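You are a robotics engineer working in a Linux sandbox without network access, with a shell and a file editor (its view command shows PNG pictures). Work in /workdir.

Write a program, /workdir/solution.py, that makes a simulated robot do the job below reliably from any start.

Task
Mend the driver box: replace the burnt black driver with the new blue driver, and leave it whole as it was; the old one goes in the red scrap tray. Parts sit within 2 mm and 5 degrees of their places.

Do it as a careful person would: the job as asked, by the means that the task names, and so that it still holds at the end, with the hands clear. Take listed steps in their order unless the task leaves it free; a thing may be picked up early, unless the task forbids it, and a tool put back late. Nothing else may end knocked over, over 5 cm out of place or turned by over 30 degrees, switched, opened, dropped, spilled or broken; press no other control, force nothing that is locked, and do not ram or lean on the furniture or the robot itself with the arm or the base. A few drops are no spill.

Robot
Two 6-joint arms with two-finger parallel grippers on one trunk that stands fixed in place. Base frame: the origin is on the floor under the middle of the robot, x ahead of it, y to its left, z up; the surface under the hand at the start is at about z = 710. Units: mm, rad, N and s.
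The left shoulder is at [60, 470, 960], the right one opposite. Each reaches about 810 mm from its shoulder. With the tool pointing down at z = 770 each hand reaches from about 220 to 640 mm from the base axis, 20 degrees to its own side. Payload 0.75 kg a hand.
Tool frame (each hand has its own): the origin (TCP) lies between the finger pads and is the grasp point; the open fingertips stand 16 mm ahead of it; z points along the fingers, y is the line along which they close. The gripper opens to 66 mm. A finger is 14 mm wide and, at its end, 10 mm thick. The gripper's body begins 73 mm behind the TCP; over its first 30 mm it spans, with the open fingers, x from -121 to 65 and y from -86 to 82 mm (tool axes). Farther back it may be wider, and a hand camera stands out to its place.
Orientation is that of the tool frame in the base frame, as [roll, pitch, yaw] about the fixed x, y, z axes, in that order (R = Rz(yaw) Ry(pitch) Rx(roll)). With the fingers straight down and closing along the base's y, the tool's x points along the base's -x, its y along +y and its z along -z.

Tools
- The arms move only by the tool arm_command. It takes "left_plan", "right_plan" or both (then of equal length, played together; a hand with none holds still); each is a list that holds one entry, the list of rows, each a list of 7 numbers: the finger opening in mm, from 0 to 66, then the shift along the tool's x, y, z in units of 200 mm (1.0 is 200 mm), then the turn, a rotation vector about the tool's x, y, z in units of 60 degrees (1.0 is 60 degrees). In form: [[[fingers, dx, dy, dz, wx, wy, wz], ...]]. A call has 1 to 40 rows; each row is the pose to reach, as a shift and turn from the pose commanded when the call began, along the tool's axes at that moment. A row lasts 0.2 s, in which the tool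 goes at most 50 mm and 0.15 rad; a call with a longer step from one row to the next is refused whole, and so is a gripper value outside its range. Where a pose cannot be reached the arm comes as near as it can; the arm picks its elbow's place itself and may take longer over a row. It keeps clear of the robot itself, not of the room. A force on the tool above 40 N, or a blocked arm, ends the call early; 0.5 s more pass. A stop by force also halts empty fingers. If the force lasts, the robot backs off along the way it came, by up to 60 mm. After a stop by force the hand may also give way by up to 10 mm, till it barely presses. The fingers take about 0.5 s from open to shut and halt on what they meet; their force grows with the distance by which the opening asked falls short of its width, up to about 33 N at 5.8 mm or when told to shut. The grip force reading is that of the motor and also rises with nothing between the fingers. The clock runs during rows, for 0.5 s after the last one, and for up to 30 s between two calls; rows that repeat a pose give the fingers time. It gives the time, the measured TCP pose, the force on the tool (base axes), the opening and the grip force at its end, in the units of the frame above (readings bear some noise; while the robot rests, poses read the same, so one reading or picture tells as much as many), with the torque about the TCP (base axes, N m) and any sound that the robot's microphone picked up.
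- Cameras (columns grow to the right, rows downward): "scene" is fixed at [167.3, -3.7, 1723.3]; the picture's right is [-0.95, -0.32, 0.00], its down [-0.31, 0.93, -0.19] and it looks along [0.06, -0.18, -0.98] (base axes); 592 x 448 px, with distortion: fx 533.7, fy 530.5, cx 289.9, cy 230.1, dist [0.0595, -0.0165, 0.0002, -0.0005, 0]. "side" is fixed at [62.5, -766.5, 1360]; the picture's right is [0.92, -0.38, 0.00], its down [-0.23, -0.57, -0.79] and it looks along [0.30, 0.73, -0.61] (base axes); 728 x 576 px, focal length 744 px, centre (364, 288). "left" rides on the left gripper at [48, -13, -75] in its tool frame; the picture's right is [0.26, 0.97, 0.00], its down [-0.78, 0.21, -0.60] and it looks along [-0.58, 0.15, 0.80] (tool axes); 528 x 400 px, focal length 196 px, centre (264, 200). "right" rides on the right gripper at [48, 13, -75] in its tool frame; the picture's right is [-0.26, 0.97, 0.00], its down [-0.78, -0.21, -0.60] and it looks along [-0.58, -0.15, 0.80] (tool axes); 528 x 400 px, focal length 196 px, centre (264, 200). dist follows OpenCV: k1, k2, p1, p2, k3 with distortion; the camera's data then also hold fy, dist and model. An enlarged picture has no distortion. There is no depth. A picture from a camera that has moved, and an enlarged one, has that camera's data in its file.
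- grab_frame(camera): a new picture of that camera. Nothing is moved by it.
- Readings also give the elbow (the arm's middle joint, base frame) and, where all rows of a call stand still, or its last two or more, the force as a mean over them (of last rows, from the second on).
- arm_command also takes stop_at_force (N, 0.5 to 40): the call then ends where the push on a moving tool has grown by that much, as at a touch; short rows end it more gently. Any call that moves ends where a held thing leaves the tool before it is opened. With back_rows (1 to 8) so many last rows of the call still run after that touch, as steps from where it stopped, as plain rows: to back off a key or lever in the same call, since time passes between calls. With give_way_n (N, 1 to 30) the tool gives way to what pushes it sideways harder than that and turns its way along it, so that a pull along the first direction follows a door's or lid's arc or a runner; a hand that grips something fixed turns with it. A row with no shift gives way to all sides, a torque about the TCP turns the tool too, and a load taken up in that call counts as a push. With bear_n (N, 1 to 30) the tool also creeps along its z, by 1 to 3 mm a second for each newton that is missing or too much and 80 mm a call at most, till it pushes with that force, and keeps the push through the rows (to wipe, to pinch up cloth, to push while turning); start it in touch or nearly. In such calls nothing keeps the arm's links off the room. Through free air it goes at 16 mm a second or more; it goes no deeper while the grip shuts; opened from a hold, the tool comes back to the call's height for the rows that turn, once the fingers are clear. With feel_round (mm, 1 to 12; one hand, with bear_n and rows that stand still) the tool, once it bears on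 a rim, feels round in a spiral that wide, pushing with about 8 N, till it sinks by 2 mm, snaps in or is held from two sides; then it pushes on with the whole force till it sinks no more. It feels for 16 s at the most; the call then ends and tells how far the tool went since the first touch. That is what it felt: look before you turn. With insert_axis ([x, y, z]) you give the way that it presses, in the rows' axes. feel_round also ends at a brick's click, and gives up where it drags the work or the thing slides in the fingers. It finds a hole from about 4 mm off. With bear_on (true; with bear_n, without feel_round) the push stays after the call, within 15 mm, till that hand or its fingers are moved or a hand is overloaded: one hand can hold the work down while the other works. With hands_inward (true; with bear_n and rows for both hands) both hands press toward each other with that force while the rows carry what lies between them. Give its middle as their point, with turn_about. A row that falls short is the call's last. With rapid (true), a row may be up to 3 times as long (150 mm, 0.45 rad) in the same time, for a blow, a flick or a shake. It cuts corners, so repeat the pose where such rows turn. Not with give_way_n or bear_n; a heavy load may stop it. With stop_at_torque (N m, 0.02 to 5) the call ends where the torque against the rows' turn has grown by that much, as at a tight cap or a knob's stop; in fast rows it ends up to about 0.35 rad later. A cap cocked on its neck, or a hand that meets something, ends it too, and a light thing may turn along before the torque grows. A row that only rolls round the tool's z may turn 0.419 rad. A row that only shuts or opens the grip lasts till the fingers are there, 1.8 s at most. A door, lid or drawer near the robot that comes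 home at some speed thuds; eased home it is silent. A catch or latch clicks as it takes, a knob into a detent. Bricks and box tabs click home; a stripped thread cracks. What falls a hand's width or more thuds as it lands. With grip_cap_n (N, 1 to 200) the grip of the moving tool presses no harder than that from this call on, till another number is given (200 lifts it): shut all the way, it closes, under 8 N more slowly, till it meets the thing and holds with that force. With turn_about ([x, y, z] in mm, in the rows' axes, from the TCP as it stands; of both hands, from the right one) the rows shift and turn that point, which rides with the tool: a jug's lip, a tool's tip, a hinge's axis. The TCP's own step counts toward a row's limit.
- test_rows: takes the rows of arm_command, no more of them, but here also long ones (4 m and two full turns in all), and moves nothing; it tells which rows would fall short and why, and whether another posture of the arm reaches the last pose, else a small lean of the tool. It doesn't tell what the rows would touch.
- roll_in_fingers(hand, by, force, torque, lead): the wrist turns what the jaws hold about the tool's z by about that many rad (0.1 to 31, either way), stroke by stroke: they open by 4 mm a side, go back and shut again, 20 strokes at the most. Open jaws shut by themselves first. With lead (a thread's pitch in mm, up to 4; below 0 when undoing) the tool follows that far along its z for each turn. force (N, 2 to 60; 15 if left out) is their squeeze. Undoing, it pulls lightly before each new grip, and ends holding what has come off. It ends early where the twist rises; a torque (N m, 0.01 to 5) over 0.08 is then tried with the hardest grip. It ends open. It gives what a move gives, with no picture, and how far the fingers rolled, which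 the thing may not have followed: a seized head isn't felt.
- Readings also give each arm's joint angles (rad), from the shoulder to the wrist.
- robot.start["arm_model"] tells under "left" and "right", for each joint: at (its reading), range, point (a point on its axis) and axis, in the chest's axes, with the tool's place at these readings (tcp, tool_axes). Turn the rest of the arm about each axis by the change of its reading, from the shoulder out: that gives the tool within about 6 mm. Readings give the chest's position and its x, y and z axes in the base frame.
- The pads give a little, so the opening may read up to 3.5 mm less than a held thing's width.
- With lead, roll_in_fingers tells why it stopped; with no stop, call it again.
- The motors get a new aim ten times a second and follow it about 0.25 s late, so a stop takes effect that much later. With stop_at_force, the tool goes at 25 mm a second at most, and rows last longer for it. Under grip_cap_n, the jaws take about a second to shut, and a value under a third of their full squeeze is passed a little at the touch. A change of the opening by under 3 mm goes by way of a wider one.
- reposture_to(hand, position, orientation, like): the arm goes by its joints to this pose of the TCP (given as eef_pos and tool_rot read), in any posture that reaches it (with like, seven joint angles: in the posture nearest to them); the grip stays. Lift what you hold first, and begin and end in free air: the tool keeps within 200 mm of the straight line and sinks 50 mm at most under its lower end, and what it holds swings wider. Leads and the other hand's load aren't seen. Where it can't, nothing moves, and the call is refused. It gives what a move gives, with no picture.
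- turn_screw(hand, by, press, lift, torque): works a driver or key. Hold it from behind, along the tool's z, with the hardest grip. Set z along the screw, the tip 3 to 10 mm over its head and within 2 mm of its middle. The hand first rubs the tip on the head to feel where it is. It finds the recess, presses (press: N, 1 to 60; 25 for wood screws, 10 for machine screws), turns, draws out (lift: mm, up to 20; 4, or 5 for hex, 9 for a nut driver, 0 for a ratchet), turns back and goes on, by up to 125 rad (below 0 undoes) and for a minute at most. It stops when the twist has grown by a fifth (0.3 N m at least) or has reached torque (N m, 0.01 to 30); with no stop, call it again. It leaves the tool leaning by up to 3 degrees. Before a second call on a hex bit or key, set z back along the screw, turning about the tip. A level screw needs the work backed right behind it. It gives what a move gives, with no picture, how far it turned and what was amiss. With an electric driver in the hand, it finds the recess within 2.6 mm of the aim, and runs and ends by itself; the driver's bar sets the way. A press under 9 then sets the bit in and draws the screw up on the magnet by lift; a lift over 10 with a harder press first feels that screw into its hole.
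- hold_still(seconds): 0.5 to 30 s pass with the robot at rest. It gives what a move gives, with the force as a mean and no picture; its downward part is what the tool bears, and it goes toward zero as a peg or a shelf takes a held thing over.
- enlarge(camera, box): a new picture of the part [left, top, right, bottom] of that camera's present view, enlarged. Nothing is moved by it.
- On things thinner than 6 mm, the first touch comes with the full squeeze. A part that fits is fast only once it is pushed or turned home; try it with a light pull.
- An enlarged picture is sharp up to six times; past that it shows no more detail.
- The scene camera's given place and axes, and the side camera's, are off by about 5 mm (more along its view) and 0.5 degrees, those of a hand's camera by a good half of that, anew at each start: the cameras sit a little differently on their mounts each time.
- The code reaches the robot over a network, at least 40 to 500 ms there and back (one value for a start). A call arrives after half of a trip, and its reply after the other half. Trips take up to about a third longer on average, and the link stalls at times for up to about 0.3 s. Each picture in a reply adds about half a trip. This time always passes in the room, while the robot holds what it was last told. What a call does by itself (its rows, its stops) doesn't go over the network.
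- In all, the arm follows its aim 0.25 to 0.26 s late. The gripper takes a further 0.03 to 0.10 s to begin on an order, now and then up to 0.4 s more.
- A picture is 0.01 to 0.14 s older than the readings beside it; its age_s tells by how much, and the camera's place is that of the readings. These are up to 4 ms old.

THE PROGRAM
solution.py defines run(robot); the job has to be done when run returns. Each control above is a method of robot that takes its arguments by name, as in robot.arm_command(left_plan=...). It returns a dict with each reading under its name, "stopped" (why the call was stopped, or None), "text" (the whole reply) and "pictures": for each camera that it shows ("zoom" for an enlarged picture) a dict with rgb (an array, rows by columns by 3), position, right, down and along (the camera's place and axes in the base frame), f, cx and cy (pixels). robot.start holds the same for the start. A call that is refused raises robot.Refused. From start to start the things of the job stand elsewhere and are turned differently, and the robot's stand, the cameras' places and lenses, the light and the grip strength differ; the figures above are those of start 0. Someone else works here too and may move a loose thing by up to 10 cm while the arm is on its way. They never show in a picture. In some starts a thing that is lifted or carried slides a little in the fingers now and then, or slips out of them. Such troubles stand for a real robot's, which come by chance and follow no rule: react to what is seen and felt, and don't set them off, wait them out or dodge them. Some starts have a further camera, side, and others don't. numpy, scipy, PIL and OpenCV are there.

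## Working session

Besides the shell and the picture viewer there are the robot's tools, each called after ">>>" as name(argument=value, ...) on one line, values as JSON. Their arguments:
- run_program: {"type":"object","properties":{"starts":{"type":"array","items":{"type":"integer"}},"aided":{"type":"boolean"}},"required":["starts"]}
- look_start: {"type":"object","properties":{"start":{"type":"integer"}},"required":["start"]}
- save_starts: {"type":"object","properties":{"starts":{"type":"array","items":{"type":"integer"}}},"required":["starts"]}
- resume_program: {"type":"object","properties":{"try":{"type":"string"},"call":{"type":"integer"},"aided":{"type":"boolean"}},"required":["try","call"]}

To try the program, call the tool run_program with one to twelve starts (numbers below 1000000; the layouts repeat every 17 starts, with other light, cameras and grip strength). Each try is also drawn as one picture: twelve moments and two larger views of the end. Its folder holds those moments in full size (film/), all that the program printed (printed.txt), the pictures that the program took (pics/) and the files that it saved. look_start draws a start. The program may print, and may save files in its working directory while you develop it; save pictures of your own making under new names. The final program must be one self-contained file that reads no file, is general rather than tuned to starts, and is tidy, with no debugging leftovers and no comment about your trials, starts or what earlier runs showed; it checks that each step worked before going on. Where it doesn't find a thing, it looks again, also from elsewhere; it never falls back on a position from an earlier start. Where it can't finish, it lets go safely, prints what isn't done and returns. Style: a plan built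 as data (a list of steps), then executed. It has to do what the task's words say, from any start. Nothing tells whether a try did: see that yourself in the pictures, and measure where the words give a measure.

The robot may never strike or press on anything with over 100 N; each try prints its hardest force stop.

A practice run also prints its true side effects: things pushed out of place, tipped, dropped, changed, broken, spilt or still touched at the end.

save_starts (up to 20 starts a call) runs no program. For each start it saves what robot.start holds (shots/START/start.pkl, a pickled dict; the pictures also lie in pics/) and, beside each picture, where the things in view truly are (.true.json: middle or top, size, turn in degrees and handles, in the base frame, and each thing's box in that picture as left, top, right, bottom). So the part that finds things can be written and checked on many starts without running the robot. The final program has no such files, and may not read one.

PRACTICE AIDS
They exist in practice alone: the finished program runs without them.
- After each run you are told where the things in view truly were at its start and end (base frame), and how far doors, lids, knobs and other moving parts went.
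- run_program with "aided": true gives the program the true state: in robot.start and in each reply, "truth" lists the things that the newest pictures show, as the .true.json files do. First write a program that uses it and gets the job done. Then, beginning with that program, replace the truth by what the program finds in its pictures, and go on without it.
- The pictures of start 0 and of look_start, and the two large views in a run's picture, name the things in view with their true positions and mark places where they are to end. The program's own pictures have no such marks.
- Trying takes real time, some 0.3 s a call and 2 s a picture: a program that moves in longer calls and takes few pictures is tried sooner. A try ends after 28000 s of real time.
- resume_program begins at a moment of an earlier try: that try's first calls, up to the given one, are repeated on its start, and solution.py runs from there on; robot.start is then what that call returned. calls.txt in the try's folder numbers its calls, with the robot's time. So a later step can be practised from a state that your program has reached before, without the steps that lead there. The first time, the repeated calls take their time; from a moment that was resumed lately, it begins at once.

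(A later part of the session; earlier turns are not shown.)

```bash
cd /workdir; cat mk.sh
```

```text
#!/bin/bash
# usage: mk.sh ['dev settings']  -> dev build (Spy + prints);  mk.sh clean -> final build
cd /workdir
if [ "$1" = clean ]; then cat src/[a-z]_*.py > solution.py; else cat src/[a-z]_*.py exp/spy.py > solution.py; echo "$1" >> solution.py; fi
python -m py_compile solution.py && (python -m pyflakes solution.py 2>/dev/null | head); wc -l solution.py
```

```bash
cd /workdir && ./mk.sh clean && python exp/tidy.py; cat exp/mkhs.py; cat src/h_looking.py
```

```text
2137 solution.py
unused local find_pattern score
unused local find_pattern score
unused def run
['        print(f"trouble: {trouble}")', '                print(f"done: {words}")', '            print("not done: " + "; ".join(words for words, _ in PLAN[number:]))']
# dataset of hood searches: replays a run with its own program
import sys,pickle,io,contextlib
d=sys.argv[1]
exec(open(d+'/solution.py').read())
class End(BaseException): pass
class Replay:
    class Refused(Exception): pass
    def __init__(s,d): s.L=pickle.load(open(d+'/log.pkl','rb')); s.start=s.L[0][2]; s.i=0; s.truth=s.start.get('truth'); s.tr={}
    def __getattr__(s,k):
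        def g(**kw):
            s.i+=1
            if s.i>=len(s.L): raise End('end')
            n,a,o=s.L[s.i]
            if n!=k or a.get('camera')!=kw.get('camera') or set(a)!=set(kw): raise End('diverged at %d'%s.i)
            if isinstance(o,str): raise s.Refused(o)
            for t in o.get('truth') or []:
                if 'centre' in t: s.tr[t['name']]=t
            return o
        return g
R=Replay(d); HOOK['replay']=True; OUT=[]
def raw(v): return dict(rgb=v.rgb.astype(np.uint8),eye=v.eye,axes=v.axes,focal=v.focal,centre=v.centre,radial=v.radial,earlier=None if v.earlier is None else v.earlier.astype(np.uint8),fingers=v.screens[0][1] if v.screens else None)
_fh=find_hood
def find_hood(b,h,c,near,reach):
    seen=[]; look=c.look; n=R.i
    def l(*a): v=look(*a); seen.append(raw(v)); return v
    c.look=l
    try: o=_fh(b,h,c,near,reach)
    finally: del c.look
    OUT.append(dict(run=d[5:],n=n+1,cam=getattr(c,'side',None) or c.name,hand=isinstance(c,Hand),width=getattr(c,'width',None),views=seen,near=near,reach=reach,last=h.last_pose,pose=h.pose,got=o,
        box=b.box,slots=b.slots,scrap=b.scrap_tray,spares=b.spares_tray,leaflet=b.leaflet,burnt=b.pose_of(b.burnt),spare=b.pose_of(b.spare),truth=dict(R.tr)))
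    return o
try:
    with contextlib.redirect_stdout(io.StringIO()): run(R)
except End as e: builtins.print(d,e)
pickle.dump(OUT,open('/workdir/exp/hs_%s.pkl'%d[5:],'wb')); builtins.print(d,len(OUT))
# ---------------------------------------------------------------- finding the things

ALL_ROUND = np.radians(np.arange(-180, 180, 6))
WHOLE_BENCH = (460, 0), (290, 430)
LOOSE, LEVEL = (12, 12, 12, 0.06, 0.06, 0.06), (12, 12, 2, 0.01, 0.01, 0.08)
FAIR, SURE = 1.08, 1.25


class FixedCamera:
    def __init__(self, robot, name):
        self.robot, self.name = robot, name
        self.view = View(robot.start["pictures"][name])
        self.correction = np.eye(4)

    def look(self, points=None):
        if points is None:
            view = View(self.robot.grab_frame(camera=self.name)["pictures"][self.name])
            view.earlier = self.view.rgb
        else:
            view = View(enlarged(self.robot, self.name, self.view.carried(self.correction), points))
        return view.carried(self.correction)

    def sighted(self, bench):
        """This camera, set right by the open box, on which a loose driver has to be told from the others."""
        camera = copy(self)
        if not bench.hood.plugged:
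            fit = find_box(bench, self.look(box_outline(bench.box)), bench.box[:2, 3], (24, 24))
            if fit is not None:
                camera.correction = pose((bench.box - fit.pose)[:3, 3])
        return camera


def around(point, radius):
    return point + radius * np.vstack([np.eye(3), -np.eye(3)])


def box_outline(T):
    return apply(T, 1.3 * CLOSED_BOX.corners)


def level_by(hand, seen, true):
    """Set a hand's height and lean right by a thing whose own are known. Gives the thing's pose."""
    change = true @ inverse(seen)
    slide = (hand.pose - change @ hand.pose)[:3, 3] * (1, 1, 0)
    hand.correct(shifted(change, slide))
    return shifted(true, slide)


def merit(fit):
    """The edge points that agree with the picture, less those that don't."""
    return fit.count * (2 - 1 / max(fit.share, 0.1))


def fit_slotted(shape, T, views, reaches, leeway, others=(), pivot=None):
    """fit_shape for the hood, whose slots are easily taken for their neighbours: it is also tried by its outline
    alone, and then slid along slot by slot."""

    def fit(start, rounds, fitted=shape):
        return fit_shape(fitted, start, views, rounds, leeway, others, T, pivot)

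    def slid(slots):
        """The best fit slid along the hood: its worth, less the more the farther it leaves the first pose."""
        there = fit_shape(shape, best.pose @ pose((0, 10 * slots, 0)), views, (1.5,), [1e-5] * 6, others)
        return merit(there) - 1.5 * ((inverse(T) @ there.pose)[1, 3] / leeway[1]) ** 2 - abs(slots), slots, there

    best = max(fit(T, reaches), fit(fit(T, reaches[:-1], OUTLINES[shape]).pose, reaches[-2:]), key=merit)
    for _ in range(3):
        _, slots, there = max(map(slid, range(-3, 4)), key=lambda entry: entry[0])
        if not slots or merit(there) < 50:
            break
        best = fit(there.pose, reaches[-3:])
    return best


def fit_box(bench, view, T, reaches, leeway, pivot=None):
    closed = bench.hood.plugged
    others = bench.bodies(bench.hood if closed else None)[1:]
    fitting, shape = (fit_slotted, CLOSED_BOX) if closed else (fit_shape, box_shape(bench.slots))
    return fitting(shape, T, [view], reaches, leeway, others, pivot=pivot)


def find_box(bench, view, middle, reach, pivot=None, camera=None):
    """Search a region for the box; None if it isn't there. Once its inside has been seen, it is taken to have
    turned little. A hand's view comes with the pivot about which that hand may lean otherwise than it reads.
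    Given the camera, each likely place is judged by a closer view, since the leaflet shows boxes too."""
    either_way = "unknown" in bench.slots
    yaws = ALL_ROUND if either_way else yaw_of(bench.box) + ALL_ROUND[np.abs(ALL_ROUND) < 1.2]
    roughs = [T for _, T in find_pattern(BOX_PATTERN, view, BOARD_Z, middle, reach, yaws, bench.held(), 3, 6.0)]
    roughs += [] if bench.box is None else [bench.box]
    views = [camera.look(box_outline(T)) if camera else view for T in roughs]
    leeway, last = (LEVEL, ()) if pivot is None else (LOOSE, (1,))
    best = max((fit_box(bench, close, T @ way, (16, 12, 8, 5, 3, 2) + last, leeway, pivot)
                for T, close in zip(roughs, views) for way in (np.eye(4), HALF_TURN)[:1 + either_way]), key=merit)
    if best.share < 0.52 or best.count < 30:
        return None
    if bench.box is not None and best.pose[:3, 0] @ bench.box[:3, 0] < 0:
        bench.turn_box_round()
    return best


def see_box(bench, hand, view, reaches=(8, 5, 3, 2, 1, 0.6)):
    """Find the box from a hand, and set right whichever of the two is off. Gives the view as corrected.

    A hand that holds the hood sees too little of the box to search for it, least of all of its ends.
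    """
    fingers, blinkered = hand.pose, bench.hood.hand is hand
    close = 5, reaches[0] / 4, 2, 0.012, 0.012, 0.03
    leeway, steps = (close, (-0.5, 0, 0.5)) if blinkered else (LOOSE, (-3, -1.5, 0, 1.5, 3))
    fit = fit_box(bench, view, bench.box, reaches, leeway, fingers[:3, 3])
    if fit.share < 0.7:
        starts = [shifted(bench.box, reaches[0] * np.array(step)) for step in product(steps, steps, [0])]
        fit = max((fit_box(bench, view, T, reaches, leeway, fingers[:3, 3]) for T in starts), key=merit)
    if blinkered:
        fit = fit if fit.share > 0.4 and fit.count > 15 else None
    elif fit.share < 0.7 or fit.count < 60:
        fit = find_box(bench, hand.look(), bench.box[:2, 3], (140, 140), fingers[:3, 3])
    if fit is None:
        raise Trouble("the box cannot be made out where it was")
    change = bench.box @ inverse(fit.pose)
    off = twist_between(fingers, change @ fingers)
    shift, yaw = (15, 0.07) if hand.bias.any() else (45, 0.18)
    if length(off[:2]) < shift and abs(off[5]) < yaw:
        hand.correct(change)
    else:
        bench.box = level_by(hand, fit.pose, on_level(fit.pose, BOARD_Z))
    return view.carried(hand.pose @ inverse(fingers))


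def find_flat(bench, wanted, views, middle, reach, yaws=ALL_ROUND[:30]):
    """Where on the table a pattern is, by the view that shows it best; None if it is nowhere in the region."""
    found = [find_pattern(wanted, view, TABLE_Z, middle, reach, yaws, bench.bodies())[0] for view in views]
    score, T = max(found, key=lambda entry: entry[0])
    return T if score > 0.35 else None


def bare_table(bench, view):
    """Spots near the box at which the view shows the plain table, which is what most of its surroundings show."""
    steps = np.arange(-350, 351, 35.0)
    spots = np.array([bench.box[:2, 3] + step for step in product(steps, steps)])
    spots = spots[spots[:, 0] > 215]
    angles = np.radians(range(0, 360, 45))
    ring_points = np.vstack([(0, 0), 30 * np.stack([np.cos(angles), np.sin(angles)], 1)])
    pixels = view.project(np.dstack([spots[:, None] + ring_points, np.full((len(spots), 9), TABLE_Z)]))[0]
    colours = np.log(view.sample(pixels, 1.0) + 10)
    shown = view.inside(pixels).all(1)
    near = shown & (np.linalg.norm(spots - bench.box[:2, 3], axis=1) < 230)
    bright = colours[near].reshape(-1, 3)
    excess = colours - np.median(bright[bright.mean(1) > np.median(bright.mean(1))], axis=0)
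    light = excess.mean(-1)
    alike = (light > -0.5) & (np.abs(excess - light[..., None]).max(-1) < 0.075)
    return spots[shown & alike.all(1)]


def driver_spots(bench, part, view):
    """Points at which a view may show a loose driver, on the table or on the box, with how sure each is."""
    return [(sure, point) for z in (TABLE_Z, BOARD_Z)
            for sure, point in small_spots(view, part.colours, z + 14, bench.bodies(part))
            if abs(bench.support(point) - z) < 10]


def fit_driver(bench, part, view, point, guesses, leeway, slides=(None,)):
    """The best of a driver's fits from the likeliest guesses, with its quality: up to 1 for its colours and
    up to 1 for its edges."""
    others = bench.bodies(part)
    likeness = Likeness(view, point, 22, part.colours, others)
    rated = [likeness.rate(part.shape, T, slide) for T in guesses for slide in slides]
    fits = [fit_shape(part.shape, T, [view], (3, 2, 1.2, 0.8, 0.5), leeway, others)
            for T in likeliest(rated, 4 + len(guesses) // 100)]
    return max(((likeness.rate(part.shape, fit.pose)[0] + fit.share * fit.count / (fit.count + 8), fit.pose)
                for fit in fits), key=lambda entry: entry[0])


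def fit_driver_at(bench, part, view, point):
    """The same at a point of a close view, for a driver that lies flat or else leans on something."""
    z = bench.support(point)
    flat = [flat_pose(*point[:2], z, yaw) @ rest for yaw in np.radians(range(0, 360, 15)) for rest in part.rests]
    quality, T = fit_driver(bench, part, view, point, flat, (6, 6, 2, 0.015, 0.015, 0.2), [UP])
    if quality >= FAIR:
        return quality, T
    raised_point = view.on_plane(view.project(point)[0], (z + 17) * UP, UP)
    leaning = [pose(raised_point, R) @ pose(-part.shape.middle) for R in Rotation.random(900, 0).as_matrix()]
    quality, T = fit_driver(bench, part, view, point, leaning, (6, 6, 5, 0.2, 0.2, 0.2), [UP])
    return quality - 0.1, T


def driver_fits(bench, part, camera, near, reach):
    """Fits of a driver where it was last seen, then at each likely spot within reach of there. Which way round
    it is shows only once it stands upright."""

    def nearest_spots(view, point, within, count):
        return likeliest(((sure - length(spot - point) / reach, spot) for sure, spot in driver_spots(bench, part, view)
                          if length((spot - point)[:2]) < within), count)

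    if part.pose is not None:
        view = camera.look(around(near, 42))
        guesses = [part.pose, part.pose @ HALF_TURN] if part.pose[2, 2] > 0.7 else [part.pose]
        yield fit_driver(bench, part, view, near, guesses, (6, 6, 5, 0.04, 0.04, 0.12), (None, UP, near - view.eye))
    for point in nearest_spots(camera.look(), near, reach, 6):
        view = camera.look(around(point, 42))
        for spot in nearest_spots(view, point, 20, 1):
            yield fit_driver_at(bench, part, view, spot)


def find_driver(bench, part, camera, near, reach):
    """The pose of a loose driver by the first sure fit, else by the best fair one; None if there is neither."""
    plugged = [apply(bench.box, (0, y, 0)) for y, driver in zip(SLOTS, bench.slots) if driver]
    best, found = FAIR, None
    for quality, T in driver_fits(bench, part, camera, near, reach):
        if quality > best and all(length((apply(T, part.shape.middle) - point)[:2]) > 13 for point in plugged):
            best, found = quality, T
            if quality > SURE:
                break
    return found


def hood_at(bench, view, rough, rolls, reach):
    """Fits of the hood, in whichever of some ways it has rolled, to what a view shows within reach of a level pose."""
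    steps = np.arange(-reach, reach + 1, 2)
    others, shifts = bench.bodies(bench.hood), np.array(list(product(steps, steps, [0])))

    def best_shift(T):
        contrast = edge_contrast(HOOD, T, view, shifts, 2.0, others)
        return contrast.max(), shifted(T, shifts[contrast.argmax()])

    rated = [max((best_shift(rough @ flat_pose(0, 0, 0, yaw) @ roll) for yaw in np.linspace(-0.16, 0.16, 9)),
                 key=lambda entry: entry[0]) for roll in rolls]
    return [fit_slotted(HOOD, T, [view], (8, 5, 3, 2, 1), (12, 12, 12, 0.15, 0.15, 0.1), others)
            for T in likeliest(rated, 5)]


def find_hood(bench, hood, camera, near, reach):
    """The pose of the loose hood; of its two likenesses the one nearer to the last."""
    view, others, last = camera.look(), bench.bodies(hood), hood.last_pose

    def close_view(point):
        return view if isinstance(camera, Hand) else camera.look(around(point, 135))

    best = fit_slotted(HOOD, last, [close_view(near)], (12, 8, 5, 3, 2, 1), LOOSE, others)
    if best.share < 0.7 or best.count < 50:
        outlines = find_pattern(HOOD_PATTERN, view, TABLE_Z, near[:2], (reach, reach), ALL_ROUND[:30], others, 4)
        below = flat_pose(*near[:2], bench.support(near), np.arctan2(-last[0, 1], last[1, 1]))
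        guesses = [(below, [inverse(below) @ last], 50)] + [(T, HOOD_ROLLS, 18) for score, T in outlines if score > 0.2]
        guesses += [(T, HOOD_ROLLS, 24) for T in (below, bench.box) if length(near[:2] - T[:2, 3]) < reach]
        for rough, rolls, within in guesses:
            fits = hood_at(bench, close_view(rough[:3, 3] + 40 * UP), rough, rolls, within)
            best = max([best] + [fit for fit in fits if fit.share > 0.68 and fit.count > 80], key=merit)
            if best.share > 0.8 and merit(best) > 150:
                break
    if best.share < (0.6 if hood.pose is not None else 0.68) or best.count < 40:
        return None
    return best.pose if np.diag(best.pose.T @ last)[:2] @ (0.3, 1) > 0 else best.pose @ HALF_TURN


def find_loose(bench, part, camera, reach):
    """Look for a loose part within reach of where it last was, and note its pose. Tells whether it is there."""
    near = apply(part.last_pose, part.shape.middle)
    seen = (find_hood if part is bench.hood else find_driver)(bench, part, camera, near, reach)
    if seen is None:
        return False
    if not isinstance(camera, Hand):
        sunk = max(bench.support(corner) - corner[2] for corner in apply(seen, part.shape.corners))
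        sight = camera.view.eye - seen[:3, 3]
        seen = shifted(seen, np.clip(sunk, 0, 30) * sight / sight[2])
    resting_pose = bench.settled(part, seen)
    height = 10 if over(CLOSED_BOX, bench.box, seen[:3, 3]) else 22
    if resting_pose[2, :3] @ seen[2, :3] > np.cos(0.11) and abs(resting_pose[2, 3] - seen[2, 3]) < height:
        seen = level_by(camera, seen, resting_pose) if isinstance(camera, Hand) else resting_pose
    part.pose = part.last_pose = seen
    part.doubted = False
    return True


def see_hold(bench, part, view):
    """Measure how a part sits in the fingers, between which it may have slid and swung. Tells whether it could."""
    fingers = part.hand.pose
    T, others = fingers @ part.hold, bench.bodies(part)
    if part is bench.hood:
        leeway = (3, 3, 4, 0.05, 0.05, 0.03)
        fits = [fit_slotted(HOOD, T, [view], (4, 2, 1, 0.6), leeway, others)]
        if fits[0].share < 0.75:
            fits += [fit_slotted(HOOD, fingers @ pose((0, 0, sunk), turn((0, swung, 0))) @ part.hold, [view],
                                 (8, 5, 3, 2, 1, 0.6), leeway, others) for sunk in (0, 6) for swung in (-0.15, 0, 0.15)]
        best = max(fits, key=merit)
        seen = best.pose if best.share > 0.55 and best.count > 60 else None
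    else:
        point, leeway = apply(T, part.shape.middle), (2, 2, 2, 0.05, 0.05, 0.05)
        quality, seen = fit_driver(bench, part, view, point, [T], leeway)
        if quality < FAIR:
            slips = product((-4, -2, 0, 2, 4), (-3, 0, 3, 6, 9), np.radians(range(-36, 37, 9)))
            guesses = [fingers @ pose((x, 0, z + 11), turn((0, swung, 0))) @ pose((0, 0, -11)) @ hold
                       for x, z, swung in slips for hold in (part.hold, inverse(part.grasp.pose))]
            quality, seen = fit_driver(bench, part, view, point, guesses, leeway)
        seen = seen if quality >= FAIR else None
    if seen is not None:
        part.hold = inverse(fingers) @ seen
    return seen is not None


def see_slots(bench, hand):
    """Tell which way round the open box stands, by its yellow marks, and which driver is the burnt one."""
    view = see_box(bench, hand, hand.look())
    full = box_shape(("good",) * 4)
    likeness = Likeness(view, bench.box[:3, 3], 80, (YELLOW,))
    if likeness.rate(full, bench.box @ HALF_TURN)[0] > likeness.rate(full, bench.box)[0]:
        bench.turn_box_round()
        view = see_box(bench, hand, view)
    seats = [pose((0, y, SEAT_Z)) for y in SLOTS]
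    blue = [Likeness(view, apply(T, NEW_DRIVER.middle), 16, (BLUE,)).rate(NEW_DRIVER, T)[0]
            for T in bench.box @ np.array(seats)]
    least, *others = np.argsort(blue)
    if blue[least] > 0.4 * blue[others[0]] or blue[others[0]] < 0.2:
        raise Trouble("it is not clear which driver is the burnt one")
    bench.slots = tuple(None if k == least else "good" for k in range(4))
    bench.burnt.home = bench.spare.home = seats[least]
    bench.burnt.plugged = True
```

```bash
cd /workdir && cat src/a_geometry.py src/b_vision.py
```

```text
from collections import namedtuple
from copy import copy
from functools import lru_cache
from itertools import product

import cv2
import numpy as np
from scipy.spatial import ConvexHull
from scipy.spatial.transform import Rotation

# ---------------------------------------------------------------- poses (4 x 4 matrices, mm)

UP = np.array([0.0, 0.0, 1.0])


def turn(vector):
    return Rotation.from_rotvec(vector).as_matrix()


def turn_vector(matrix):
    return Rotation.from_matrix(matrix[:3, :3]).as_rotvec()


def pose(position=(0, 0, 0), rotation=None):
    T = np.eye(4)
    T[:3, 3] = position
    if rotation is not None:
        T[:3, :3] = rotation
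    return T


def flat_pose(x, y, z, yaw=0.0):
    return pose((x, y, z), turn((0, 0, yaw)))


def inverse(T):
    return pose(-T[:3, :3].T @ T[:3, 3], T[:3, :3].T)


def apply(T, points):
    return np.asarray(points, float) @ T[:3, :3].T + T[:3, 3]


def shifted(T, shift):
    return pose(shift) @ T


def raised(T, height):
    return shifted(T, (0, 0, height))


def nudged(T, twist, about=None):
    """T shifted by twist[:3] and turned by twist[3:] (base axes) about a point, by default its origin."""
    about = T[:3, 3] if about is None else about
    R = turn(twist[3:])
    return pose(about + twist[:3] - R @ about, R) @ T


def twist_between(A, B, point=(0, 0, 0)):
    """The shift of a point of A's frame, and the turn, that take A to B (base axes)."""
    return np.r_[apply(B, point) - apply(A, point), turn_vector(B[:3, :3] @ A[:3, :3].T)]


def between(A, B, reach, angle):
    """Evenly spaced poses after A up to B, no farther apart than reach (mm) and angle (rad)."""
    twist = twist_between(A, B)
    count = max(1, int(np.ceil(max(length(twist[:3]) / reach, length(twist[3:]) / angle))))
    return [nudged(A, twist * (k + 1) / count) for k in range(count)]


def apart(poses, T):
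    """Roughly how far things of a hand's size at some poses are from one at another."""
    return (np.abs(poses - T)[:, :3] @ (60, 60, 60, 1)).max(1)


def yaw_of(T):
    return np.arctan2(T[1, 0], T[0, 0])


def on_level(T, z):
    return flat_pose(*T[:2, 3], z, yaw_of(T))


def length(vector):
    return float(np.linalg.norm(vector))


def likeliest(rated, count):
    """The best few of some pairs (rating, thing), without their ratings."""
    return [thing for _, thing in sorted(rated, key=lambda entry: -entry[0])[:count]]


# ---------------------------------------------------------------- pictures and the fitting of shapes

NOTHING, YELLOW, BLUE, RED, GREEN, WHITE, SHADE, DARK, METAL, HOLE, SCREEN, BUSY = range(12)


def ramp(value, low, high):
    return np.clip((value - low) / (high - low), 0.0, 1.0)


def colour_shares(rgb):
    """How yellow, blue, red and green each pixel is (0 to 1), indexed by material in the last axis."""
    r, g, b = np.moveaxis(rgb, -1, 0)
    top = np.maximum(np.maximum(r, g), b) + 12.0
    shares = np.zeros(rgb.shape[:-1] + (GREEN + 1,), np.float32)
    shares[..., YELLOW] = ramp((np.minimum(r, g) - b) / top, 0.12, 0.45) * ramp((r - g) / top, -0.25, -0.08)
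    shares[..., BLUE] = ramp((b - r) / top, 0.15, 0.40) * ramp((b - g) / top, 0.02, 0.15)
    shares[..., RED] = ramp((r - g) / top, 0.20, 0.42) * ramp((g - b) / top, 0.35, 0.18)
    shares[..., GREEN] = ramp((g - r) / top, 0.06, 0.25) * ramp((g - b) / top, 0.0, 0.10)
    return shares


class View:
    """A picture with its camera."""

    def __init__(self, picture):
        self.rgb = picture["rgb"].astype(np.float32)
        self.size = np.array(self.rgb.shape[1::-1], float)
        self.eye = np.array(picture["position"], float)
        left, _, right = np.linalg.svd(np.array([picture[k] for k in ("right", "down", "along")], float))
        self.axes = left @ right
        self.focal = np.array([picture["f"], picture.get("fy", picture["f"])], float)
        self.centre = np.array([picture["cx"], picture["cy"]], float)
        self.radial = np.array(picture.get("dist", np.zeros(5)), float)[[0, 1, 4]]
        self.blurred = {}
        self.screens = []
        self.earlier = None

    @property
    def frame(self):
        return pose(self.eye, self.axes.T)

    def carried(self, T):
        """The same picture with its camera moved by T."""
        view = copy(self)
        view.eye, view.axes = apply(T, self.eye), self.axes @ T[:3, :3].T
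        view.screens = [(shape, T @ place) for shape, place in self.screens]
        return view

    def tint(self, colour):
        """How much (0 to 1) of a colour each pixel has.

        DARK stands for grey that is darker than its surroundings, BUSY for whatever is neither plain nor the
        same as in an earlier picture.
        """
        light = cv2.GaussianBlur(self.rgb.max(-1), (0, 0), 0.7) + 4.0
        if colour == BUSY:
            spread = cv2.morphologyEx(np.log(light + 8), cv2.MORPH_GRADIENT, np.ones((5, 5)))
            if self.earlier is not None:
                change = cv2.GaussianBlur(np.log((self.rgb + 12) / (self.earlier + 12)), (0, 0), 1.0)
                spread = np.minimum(spread, 2 * cv2.dilate(np.abs(change).max(-1), np.ones((5, 5))) - 0.04)
            return ramp(spread, 0.07, 0.3)
        shares = colour_shares(self.rgb)
        if colour != DARK:
            return shares[..., colour]
        light *= 1 + 0.6 * shares[..., GREEN]
        depth = (TABLE_Z - self.eye[2]) / min(self.rays(self.size / 2)[2], -0.3)
        scale = np.clip(0.5 * depth / self.focal[0], 0.04, 1)
        coarse = cv2.resize(np.minimum(light, 255), None, fx=scale, fy=scale, interpolation=cv2.INTER_AREA)
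        around = cv2.resize(cv2.medianBlur(coarse.astype(np.uint8), 31), light.shape[::-1])
        return ramp(light / around, 0.68, 0.48) * (1 - shares.max(-1))

    def unhidden(self, bodies=(), above=-np.inf, colours=()):
        """1 for each pixel that shows neither the camera's own fingers nor what the bodies have above a height or
        in one of the colours."""
        columns, rows = np.meshgrid(*(np.arange(2.0, n, 4.0) for n in self.size))
        rays = self.rays(np.stack([columns.ravel(), rows.ravel()], 1))
        free = np.ones(len(rays), np.float32)
        for group, lowest in ((self.screens, -np.inf), (list(bodies), above)):
            if group:
                depth, material, _ = cast_all(group, self.eye, rays)
                high = self.eye[2] + np.minimum(depth, 1e5) * rays[:, 2] > lowest
                free[np.isfinite(depth) & (high | np.isin(material, colours))] = 0
        return cv2.resize(free.reshape(rows.shape), self.rgb.shape[1::-1], interpolation=cv2.INTER_LINEAR).round()

    def stretch(self, xy):
        r2 = (xy ** 2).sum(-1, keepdims=True)
        return 1 + r2 * (self.radial[0] + r2 * (self.radial[1] + r2 * self.radial[2]))

    def project(self, points):
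        local = (np.asarray(points, float) - self.eye) @ self.axes.T
        depth = np.maximum(local[..., 2], 1e-3)
        xy = np.clip(local[..., :2] / depth[..., None], -8, 8)
        return xy * self.stretch(np.clip(xy, -0.9, 0.9)) * self.focal + self.centre, depth

    def rays(self, pixels):
        """Directions whose multiples by a depth lead from the eye to what the pixels show."""
        xy = seen = (np.asarray(pixels, float) - self.centre) / self.focal
        for _ in range(4 if self.radial.any() else 0):
            xy = seen / self.stretch(xy)
        return xy @ self.axes[:2] + self.axes[2]

    def on_plane(self, pixel, point, normal):
        ray = self.rays(pixel)
        return self.eye + ray * ((point - self.eye) @ normal) / (ray @ normal)

    def inside(self, pixels, margin=0.0):
        return np.all((pixels >= margin) & (pixels <= self.size - margin), -1)

    def sample(self, pixels, blur=0.0):
        blur = round(2 * blur) / 2
        if blur not in self.blurred:
            self.blurred[blur] = cv2.GaussianBlur(self.rgb, (0, 0), blur) if blur else self.rgb
        return sample_image(self.blurred[blur], pixels)


def sample_image(image, pixels):
    grid = (pixels.reshape(-1, 2) - 0.5).astype(np.float32)
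    padded = np.zeros((-(-len(grid) // 512) * 512, 2), np.float32)
    padded[:len(grid)] = grid
    values = cv2.remap(image, padded.reshape(-1, 512, 2), None, cv2.INTER_LINEAR, borderMode=cv2.BORDER_REPLICATE)
    return values.reshape(len(padded), -1)[:len(grid)].reshape(pixels.shape[:-1] + image.shape[2:])


class Shape:
    """Blocks (x0, x1, y0, y1, z0, z1, material, traced) and convex hulls (corners, material, traced edges).

    Points along the traced edges are looked for in pictures; the rest only hides what lies behind it.
    """

    def __init__(self, blocks=(), hulls=(), spacing=1.0):
        self.blocks = list(blocks)
        table = np.array([b[:7] for b in self.blocks], float).reshape(-1, 7)
        self.low, self.high = table[:, 0:6:2], table[:, 1:6:2]
        self.materials = table[:, 6].astype(int)
        self.hulls = [(np.unique(ConvexHull(c).equations.round(6), axis=0), m) for c, m, _ in hulls]
        lines = [line for b in self.blocks if b[7] for line in block_edges(b)]
        lines += [(c[i], c[j]) for c, _, edges in hulls for i, j in edges]
        corners = np.vstack([self.low, self.high] + [c for c, _, _ in hulls])
        self.corners = np.array(list(product(*zip(corners.min(0), corners.max(0)))))
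        self.middle = self.corners.mean(0)
        self.lines = np.array(lines, float).reshape(-1, 2, 3)
        spans = self.lines[:, 1] - self.lines[:, 0]
        counts = np.maximum(1, np.round(np.linalg.norm(spans, axis=1) / spacing)).astype(int)
        self.line_of = np.repeat(np.arange(len(counts)), counts)
        self.place_on_line = np.arange(counts.sum()) - np.repeat(np.cumsum(counts) - counts, counts)
        self.share = (self.place_on_line + 0.5) / counts[self.line_of]
        self.points = self.lines[self.line_of, 0] + self.share[:, None] * spans[self.line_of]
        self.steps = (spans / counts[:, None])[self.line_of]

    def cast(self, T, eye, rays):
        """Depth, material and face number of the first surface along each ray."""
        start = apply(inverse(T), eye).astype(np.float32)
        rays = (rays @ T[:3, :3]).astype(np.float32)
        rays[np.abs(rays) < 1e-7] = 1e-7
        each = np.arange(len(rays))
        depth = np.full(len(rays), np.inf)
        material, face = np.zeros(len(rays), int), np.zeros(len(rays), int)
        if self.blocks:
            entries, leave = [], np.inf
            for k in range(3):
                a = (self.low[:, k] - start[k]).astype(np.float32) / rays[:, k, None]
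                b = (self.high[:, k] - start[k]).astype(np.float32) / rays[:, k, None]
                entries.append(np.minimum(a, b))
                leave = np.minimum(leave, np.maximum(a, b))
            enter = np.maximum(np.maximum(entries[0], entries[1]), entries[2])
            enter[(enter > leave) | (enter < 0)] = np.inf
            first = enter.argmin(1)
            depth = enter[each, first].astype(float)
            hit = np.isfinite(depth)
            material = self.materials[first] * hit
            face = (1 + np.argmax([e[each, first] for e in entries], 0)) * hit
        for planes, stuff in self.hulls:
            slope = rays @ planes[:, :3].T
            crossing = -(planes[:, :3] @ start + planes[:, 3]) / np.where(np.abs(slope) < 1e-9, 1e-9, slope)
            entering = np.where(slope < 0, crossing, -np.inf)
            enter = entering.max(1)
            hit = (enter <= np.where(slope >= 0, crossing, np.inf).min(1)) & (enter > 0) & (enter < depth)
            depth[hit], material[hit], face[hit] = enter[hit], stuff, 4 + entering.argmax(1)[hit]
        return depth, material, face


def block_edges(block):
    spans = [block[0:2], block[2:4], block[4:6]]
    if spans[2][1] - spans[2][0] < 0.2:
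        spans[2] = spans[2][1:]
    for axis in range(3):
        if len(spans[axis]) == 2:
            for rest in product(*(spans[k] for k in range(3) if k != axis)):
                yield [rest[:axis] + (end,) + rest[axis:] for end in spans[axis]]


def cast_all(bodies, eye, rays):
    depth, material, face = bodies[0][0].cast(bodies[0][1], eye, rays)
    for shape, T in bodies[1:]:
        d, m, f = shape.cast(T, eye, rays)
        nearer = d < depth
        depth[nearer], material[nearer], face[nearer] = d[nearer], m[nearer], f[nearer]
    return depth, material, face


Edges = namedtuple("Edges", "view index normals behind ahead")
Match = namedtuple("Match", "view index normals pixels weights expected")
Fit = namedtuple("Fit", "pose share count")


def visible_edges(shape, T, view, others, creases=True):
    """The shape's edge points that the view shows clearly, with the materials on their two sides.

    Creases, the edges within one material, are easily mistaken for one another from afar. A driver's red board
    is thin and counts as one face.
    """
    points = apply(T, shape.points)
    pixels, depth = view.project(points)
    along = view.project(points + 0.1 * shape.steps @ T[:3, :3].T)[0] - pixels
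    pitch = 10 * np.linalg.norm(along, axis=1) + 1e-6
    every = np.ceil(4.0 / pitch).astype(int)
    index = np.flatnonzero(view.inside(pixels, 4) & (depth > 15) & (shape.place_on_line % every == every // 2))
    pixels, depth = pixels[index], depth[index]
    normals = along[index, ::-1] * (-10, 10) / pitch[index, None]
    probes = pixels + np.array([-1.8, -0.3, 0.3, 1.8])[:, None, None] * normals
    hits = cast_all([(shape, T)] + view.screens + list(others), view.eye, view.rays(probes.reshape(-1, 2)))
    far, material, face = (h.reshape(4, -1) for h in hits)
    far = np.minimum(far, 1e5)
    label = material * 64 + face * (material != RED)
    slack = 0.4 + 2.5 * depth / view.focal[0]
    clear = (label[0] == label[1]) & (label[2] == label[3]) & (label[1] != label[2])
    clear &= np.abs(np.minimum(far[1], far[2]) - depth) < slack
    clear &= (material[1] != SCREEN) & (material[2] != SCREEN)
    clear &= (material[1] != material[2]) | (np.isin(material[1], (BLUE, WHITE)) & creases)
    clear &= np.isin(material[1:3], (NOTHING, METAL)).sum(0) < 2
    return Edges(view, index[clear], normals[clear], material[1][clear], material[2][clear])


BRIGHTNESS = np.array([0, 1, 0, 0, 0, 2, 0, -2, 0, -1, 0])


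def brightness_order(behind, ahead):
    """1 where the material ahead is the brighter one, -1 where it is the darker, 0 where it may be either."""
    either = np.isin(behind, (NOTHING, WHITE)) & np.isin(ahead, (NOTHING, WHITE))
    return np.sign(BRIGHTNESS[ahead] - BRIGHTNESS[behind]) * ~(either | (behind == SHADE) | (ahead == SHADE))


def edge_scores(profiles, behind, ahead):
    """How well each place along a colour profile passes from the one material to the other."""
    shares = colour_shares(profiles)
    light = np.log(np.dstack([profiles.mean(-1), profiles[..., ::2]]) + 12.0)
    rise, red_rise, blue_rise = np.moveaxis(light[:, 4:] - light[:, :-4], -1, 0)
    total, terms = np.zeros(rise.shape), np.zeros(len(rise))
    for material, sign in ((behind, -1), (ahead, 1)):
        tinted = (material >= YELLOW) & (material <= GREEN) & (behind != ahead)
        own = shares[np.arange(len(shares)), :, np.where(tinted, material, 0)]
        total += sign * (own[:, 4:] - own[:, :-4])
        terms += tinted
    order = brightness_order(behind, ahead)
    total += np.tanh(2.5 * order[:, None] * rise)
    terms += order != 0
    plain = terms == 0
    change = np.where(behind[:, None] == BLUE, 3 * np.abs(rise), 8 * np.hypot(rise, 2 * (red_rise - blue_rise)))
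    total[plain] = 0.6 * np.tanh(change[plain])
    return total / np.maximum(terms, 1)[:, None]


def edge_contrast(shape, T, view, shifts, width, others=()):
    """For each shift of a pose, how far the steps in brightness across the shape's edges stand out from chance."""
    edges = visible_edges(shape, T, view, others)
    if not len(edges.index):
        return np.zeros(len(shifts))
    pixels, depth = view.project(apply(T, shape.points[edges.index]) + shifts[:, None])
    step = max(1.0, width * view.focal[0] / np.median(depth))
    behind, ahead = (view.sample(pixels + k * step * edges.normals, step / 2).mean(-1) + 12 for k in (-1, 1))
    order, rise = brightness_order(edges.behind, edges.ahead), np.tanh(2 * np.log(ahead / behind))
    return (np.where(order, order * rise, np.abs(rise)) * view.inside(pixels)).sum(1) / np.sqrt(len(order))


def match_edges(shape, T, edges, reach):
    """Look for each edge point across its edge, up to reach (mm) away."""
    view = edges.view
    pixels, depth = view.project(apply(T, shape.points[edges.index]))
    radius = np.maximum(2.5, reach * view.focal[0] / depth)
    step = float(np.clip(np.median(radius) / 10, 0.8, 4.0))
    half = int(min(24, np.ceil(radius.max() / step))) + 2
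    offsets = step * np.arange(-half, half + 1)
    line = pixels[:, None] + offsets[:, None] * edges.normals[:, None]
    aside = step * edges.normals[:, None, ::-1] * (1.3, -1.3)
    blur = 0.5 * step if step > 1 else 0.0
    profiles = sum(view.sample(line + k * aside, blur) for k in (-1, 0, 1)) / 3
    slope = np.linalg.norm(profiles[:, 2:] - profiles[:, :-2], axis=-1)
    peak = (slope[:, 1:-1] >= slope[:, :-2]) & (slope[:, 1:-1] > slope[:, 2:]) & (slope[:, 1:-1] > 3)
    distance = np.abs(offsets[2:-2]) / radius[:, None]
    score = edge_scores(profiles, edges.behind, edges.ahead)
    rated = score * peak * (distance <= 1) * (1 - 0.5 * distance ** 2) * view.inside(line[:, 2:-2], 2)
    each, best = np.arange(len(rated)), rated.argmax(1)
    a, b, c = (slope[each, best + k] for k in range(3))
    found = offsets[best + 2] + step * np.clip(0.5 * (c - a) / np.maximum(2 * b - a - c, 1e-6), -0.5, 0.5)
    good = rated[each, best] > 0.12
    pixels = pixels + found[:, None] * edges.normals
    weights = np.minimum(1.0, 1.5 * score[each, best]) / step ** 2
    return Match(view, edges.index[good], edges.normals[good], pixels[good], weights[good], len(good))


def edge_errors(points, match):
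    pixels, depth = match.view.project(points)
    return ((pixels - match.pixels) * match.normals).sum(1), depth


def fit_shape(shape, T, views, reaches, leeway, others=(), prior=None, pivot=None):
    """Move a shape till its edges lie on the pictures' edges.

    reaches: the search distances (mm) of the rounds. leeway: the shift (mm) and the turn about the pivot (rad)
    by which the pose may differ from the prior one. others: (shape, pose) pairs that may hide it or lie behind it.
    """
    prior = T if prior is None else prior
    centre = shape.middle if pivot is None else apply(inverse(prior), pivot)
    stiffness = np.diag(1.0 / np.asarray(leeway, float) ** 2)
    probe = np.array([0.05] * 3 + [5e-4] * 3)
    agreeing = expected = 0
    for reach in reaches:
        edges = [e for e in (visible_edges(shape, T, v, others, reach <= 1) for v in views) if len(e.index)]
        matches = [match_edges(shape, T, e, reach) for e in edges]
        expected = sum(m.expected for m in matches)
        for scale in (0.6, 0.4, 0.3, 0.25, 0.2):
            about = apply(T, centre)
            moved = [nudged(T, twist, about) for twist in np.diag(probe)]
            normal, pull, agreeing = stiffness.copy(), stiffness @ twist_between(T, prior, centre), 0
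            for m in matches:
                local = shape.points[m.index]
                error, depth = edge_errors(apply(T, local), m)
                slopes = np.stack([edge_errors(apply(M, local), m)[0] - error for M in moved], 1) / probe
                per_mm = m.view.focal[0] / depth
                width = np.maximum(0.6, scale * reach * per_mm)
                weights = m.weights / (1 + (error / width) ** 2) ** 2 / (1 + (0.15 * per_mm) ** 2)
                normal += slopes.T @ (slopes * weights[:, None])
                pull -= slopes.T @ (weights * error)
                agreeing += int((np.abs(error) < np.maximum(0.9, 0.25 * per_mm)).sum())
            T = nudged(T, np.linalg.solve(normal, pull), about)
    return Fit(T, agreeing / max(expected, 1), agreeing)


Pattern = namedtuple("Pattern", "colour points plain")


def pattern(colour, coloured, plain, spacing=12.0):
    """Strokes (strings of points) on a thing that have a colour, and strokes on or by it that lack it."""
    groups = []
    for strokes in (coloured, plain):
        legs = [(a, b) for stroke in strokes for a, b in zip(np.array(stroke, float), np.array(stroke[1:], float))]
        groups.append(np.vstack([np.linspace(a, b, int(length(b - a) / spacing) + 1, False) for a, b in legs]))
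    return Pattern(colour, np.vstack(groups), np.repeat((0, 1), [len(group) for group in groups]))


def find_pattern(wanted, view, z, middle, reach, yaws, hidden_by=(), count=1, cell=5.0):
    """The best places (score up to 1, pose) for a pattern that stands at the height z within reach of middle."""
    margin = int(np.linalg.norm(wanted.points[:, :2], axis=1).max() / cell) + 2
    xs, ys = (m + cell * np.arange(-int(r / cell) - margin, int(r / cell) + margin + 1) for m, r in zip(middle, reach))
    grid = np.stack(np.meshgrid(xs, ys, [0.0], indexing="ij"), -1)[:, :, 0]
    free = view.unhidden(hidden_by, z + wanted.points[:, 2].min())
    layers = np.dstack([view.tint(wanted.colour) * free, free])
    heights, level_of = np.unique(np.round(wanted.points[:, 2] / 7) * 7, return_inverse=True)
    maps = []
    for height in heights:
        pixels, depth = view.project(grid + (0, 0, z + height))
        shown = np.float32(view.inside(pixels) & (depth > 20))[..., None]
        maps.append(cv2.GaussianBlur(sample_image(layers, pixels) * shown, (0, 0), 0.8))
    nx, ny = len(xs) - 2 * margin, len(ys) - 2 * margin
    scores = np.zeros((len(yaws), nx, ny), np.float32)
    for score, yaw in zip(scores, yaws):
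        cells = np.round(apply(flat_pose(0, 0, 0, yaw), wanted.points)[:, :2] / cell).astype(int) + margin
        sums = np.zeros((2, nx, ny, 2), np.float32)
        for (i, j), level, plain in zip(cells, level_of, wanted.plain):
            sums[plain] += maps[level][i:i + nx, j:j + ny]
        tinted, seen = np.moveaxis(sums / np.bincount(wanted.plain)[:, None, None, None], -1, 0)
        score += (tinted[0] / (seen[0] + 0.01) - tinted[1] / (seen[1] + 0.01)) * np.sqrt(seen.min(0))
    found = []
    for _ in range(count):
        k, i, j = np.unravel_index(scores.argmax(), scores.shape)
        found.append((float(scores[k, i, j]), flat_pose(xs[margin + i], ys[margin + j], z, yaws[k])))
        scores[:, max(0, i - margin // 2):i + margin // 2, max(0, j - margin // 2):j + margin // 2] = -1
    return found


def small_spots(view, colours, z, hidden_by=()):
    """Where (at the height z) the view shows a patch as large as a driver in some colours, and how surely.
    The first colour counts most."""
    tint = np.max([view.tint(colour) * (1 if colour == colours[0] else 0.7) for colour in colours], 0)
    grid = np.stack(np.meshgrid(np.arange(150.0, 760, 3), np.arange(-520.0, 520, 3), [z]), -1)[:, :, 0]
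    pixels, depth = view.project(grid)
    flat = sample_image(tint * view.unhidden(hidden_by, z + 2, colours), pixels) * (view.inside(pixels) & (depth > 20))
    within = cv2.GaussianBlur(flat, (0, 0), 1.7)
    circle = cv2.circle(np.zeros((17, 17), np.uint8), (8, 8), 8, 1)
    excess = within - (cv2.dilate(within, circle) + cv2.filter2D(within, -1, circle / circle.sum())) / 2
    peaks = (excess > 0.08) & (excess == cv2.dilate(excess, np.ones((9, 9))))
    return list(zip(np.minimum(1.0, excess[peaks] / 0.6), grid[peaks]))


class Likeness:
    """Compares the colours about a point of a view with those that a shape would show there."""

    SIZE, MARGIN = 64, 14

    def __init__(self, view, point, radius, colours, hidden_by=()):
        middle, depth = view.project(point)
        self.view, self.colours = view, colours
        self.step = radius * view.focal[0] / depth / (self.SIZE / 2 - self.MARGIN)
        steps = self.step * np.arange(self.SIZE)
        pixels = middle + np.stack(np.meshgrid(steps, steps), -1) - steps.mean()
        self.rays = view.rays(pixels[self.MARGIN:-self.MARGIN, self.MARGIN:-self.MARGIN])
        free = view.unhidden(hidden_by, point[2] + 2, colours)
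        layers = np.dstack([view.tint(colour) * free for colour in colours] + [free])
        layers = sample_image(cv2.GaussianBlur(layers, (0, 0), max(0.5, 0.3 * self.step)), pixels)
        self.spectra = np.fft.rfft2(np.moveaxis(layers, -1, 0) * view.inside(pixels))

    def rate(self, shape, T, slide=None):
        """The overlap (0 to 1) of the colours, and the pose. Given the normal of a plane as slide, the shape is
        shifted in that plane to where the overlap is greatest."""
        material = shape.cast(T, self.view.eye, self.rays.reshape(-1, 3))[1].reshape(self.rays.shape[:2])
        masks = [material == colour for colour in self.colours] + [material != SCREEN]
        drawn, seen, span = np.fft.rfft2(masks, (self.SIZE,) * 2).conj(), self.spectra, 2 * self.MARGIN + 1
        sums = np.fft.irfft2([seen[:-1] * drawn[:-1], seen[:-1] * drawn[-1] + seen[-1] * drawn[:-1]])[..., :span, :span]
        common, either = sums[0], sums[1] - sums[0]
        overlap = np.average(common / (either + 3), 0, np.sqrt(either + 1))
        if slide is None:
            return float(overlap[self.MARGIN, self.MARGIN]), T
        shift = (np.array(cv2.minMaxLoc(overlap)[3]) - self.MARGIN) * self.step
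        middle = apply(T, shape.middle)
        there = self.view.on_plane(self.view.project(middle)[0] + shift, middle, slide)
        return float(overlap.max()), shifted(T, there - middle)
```

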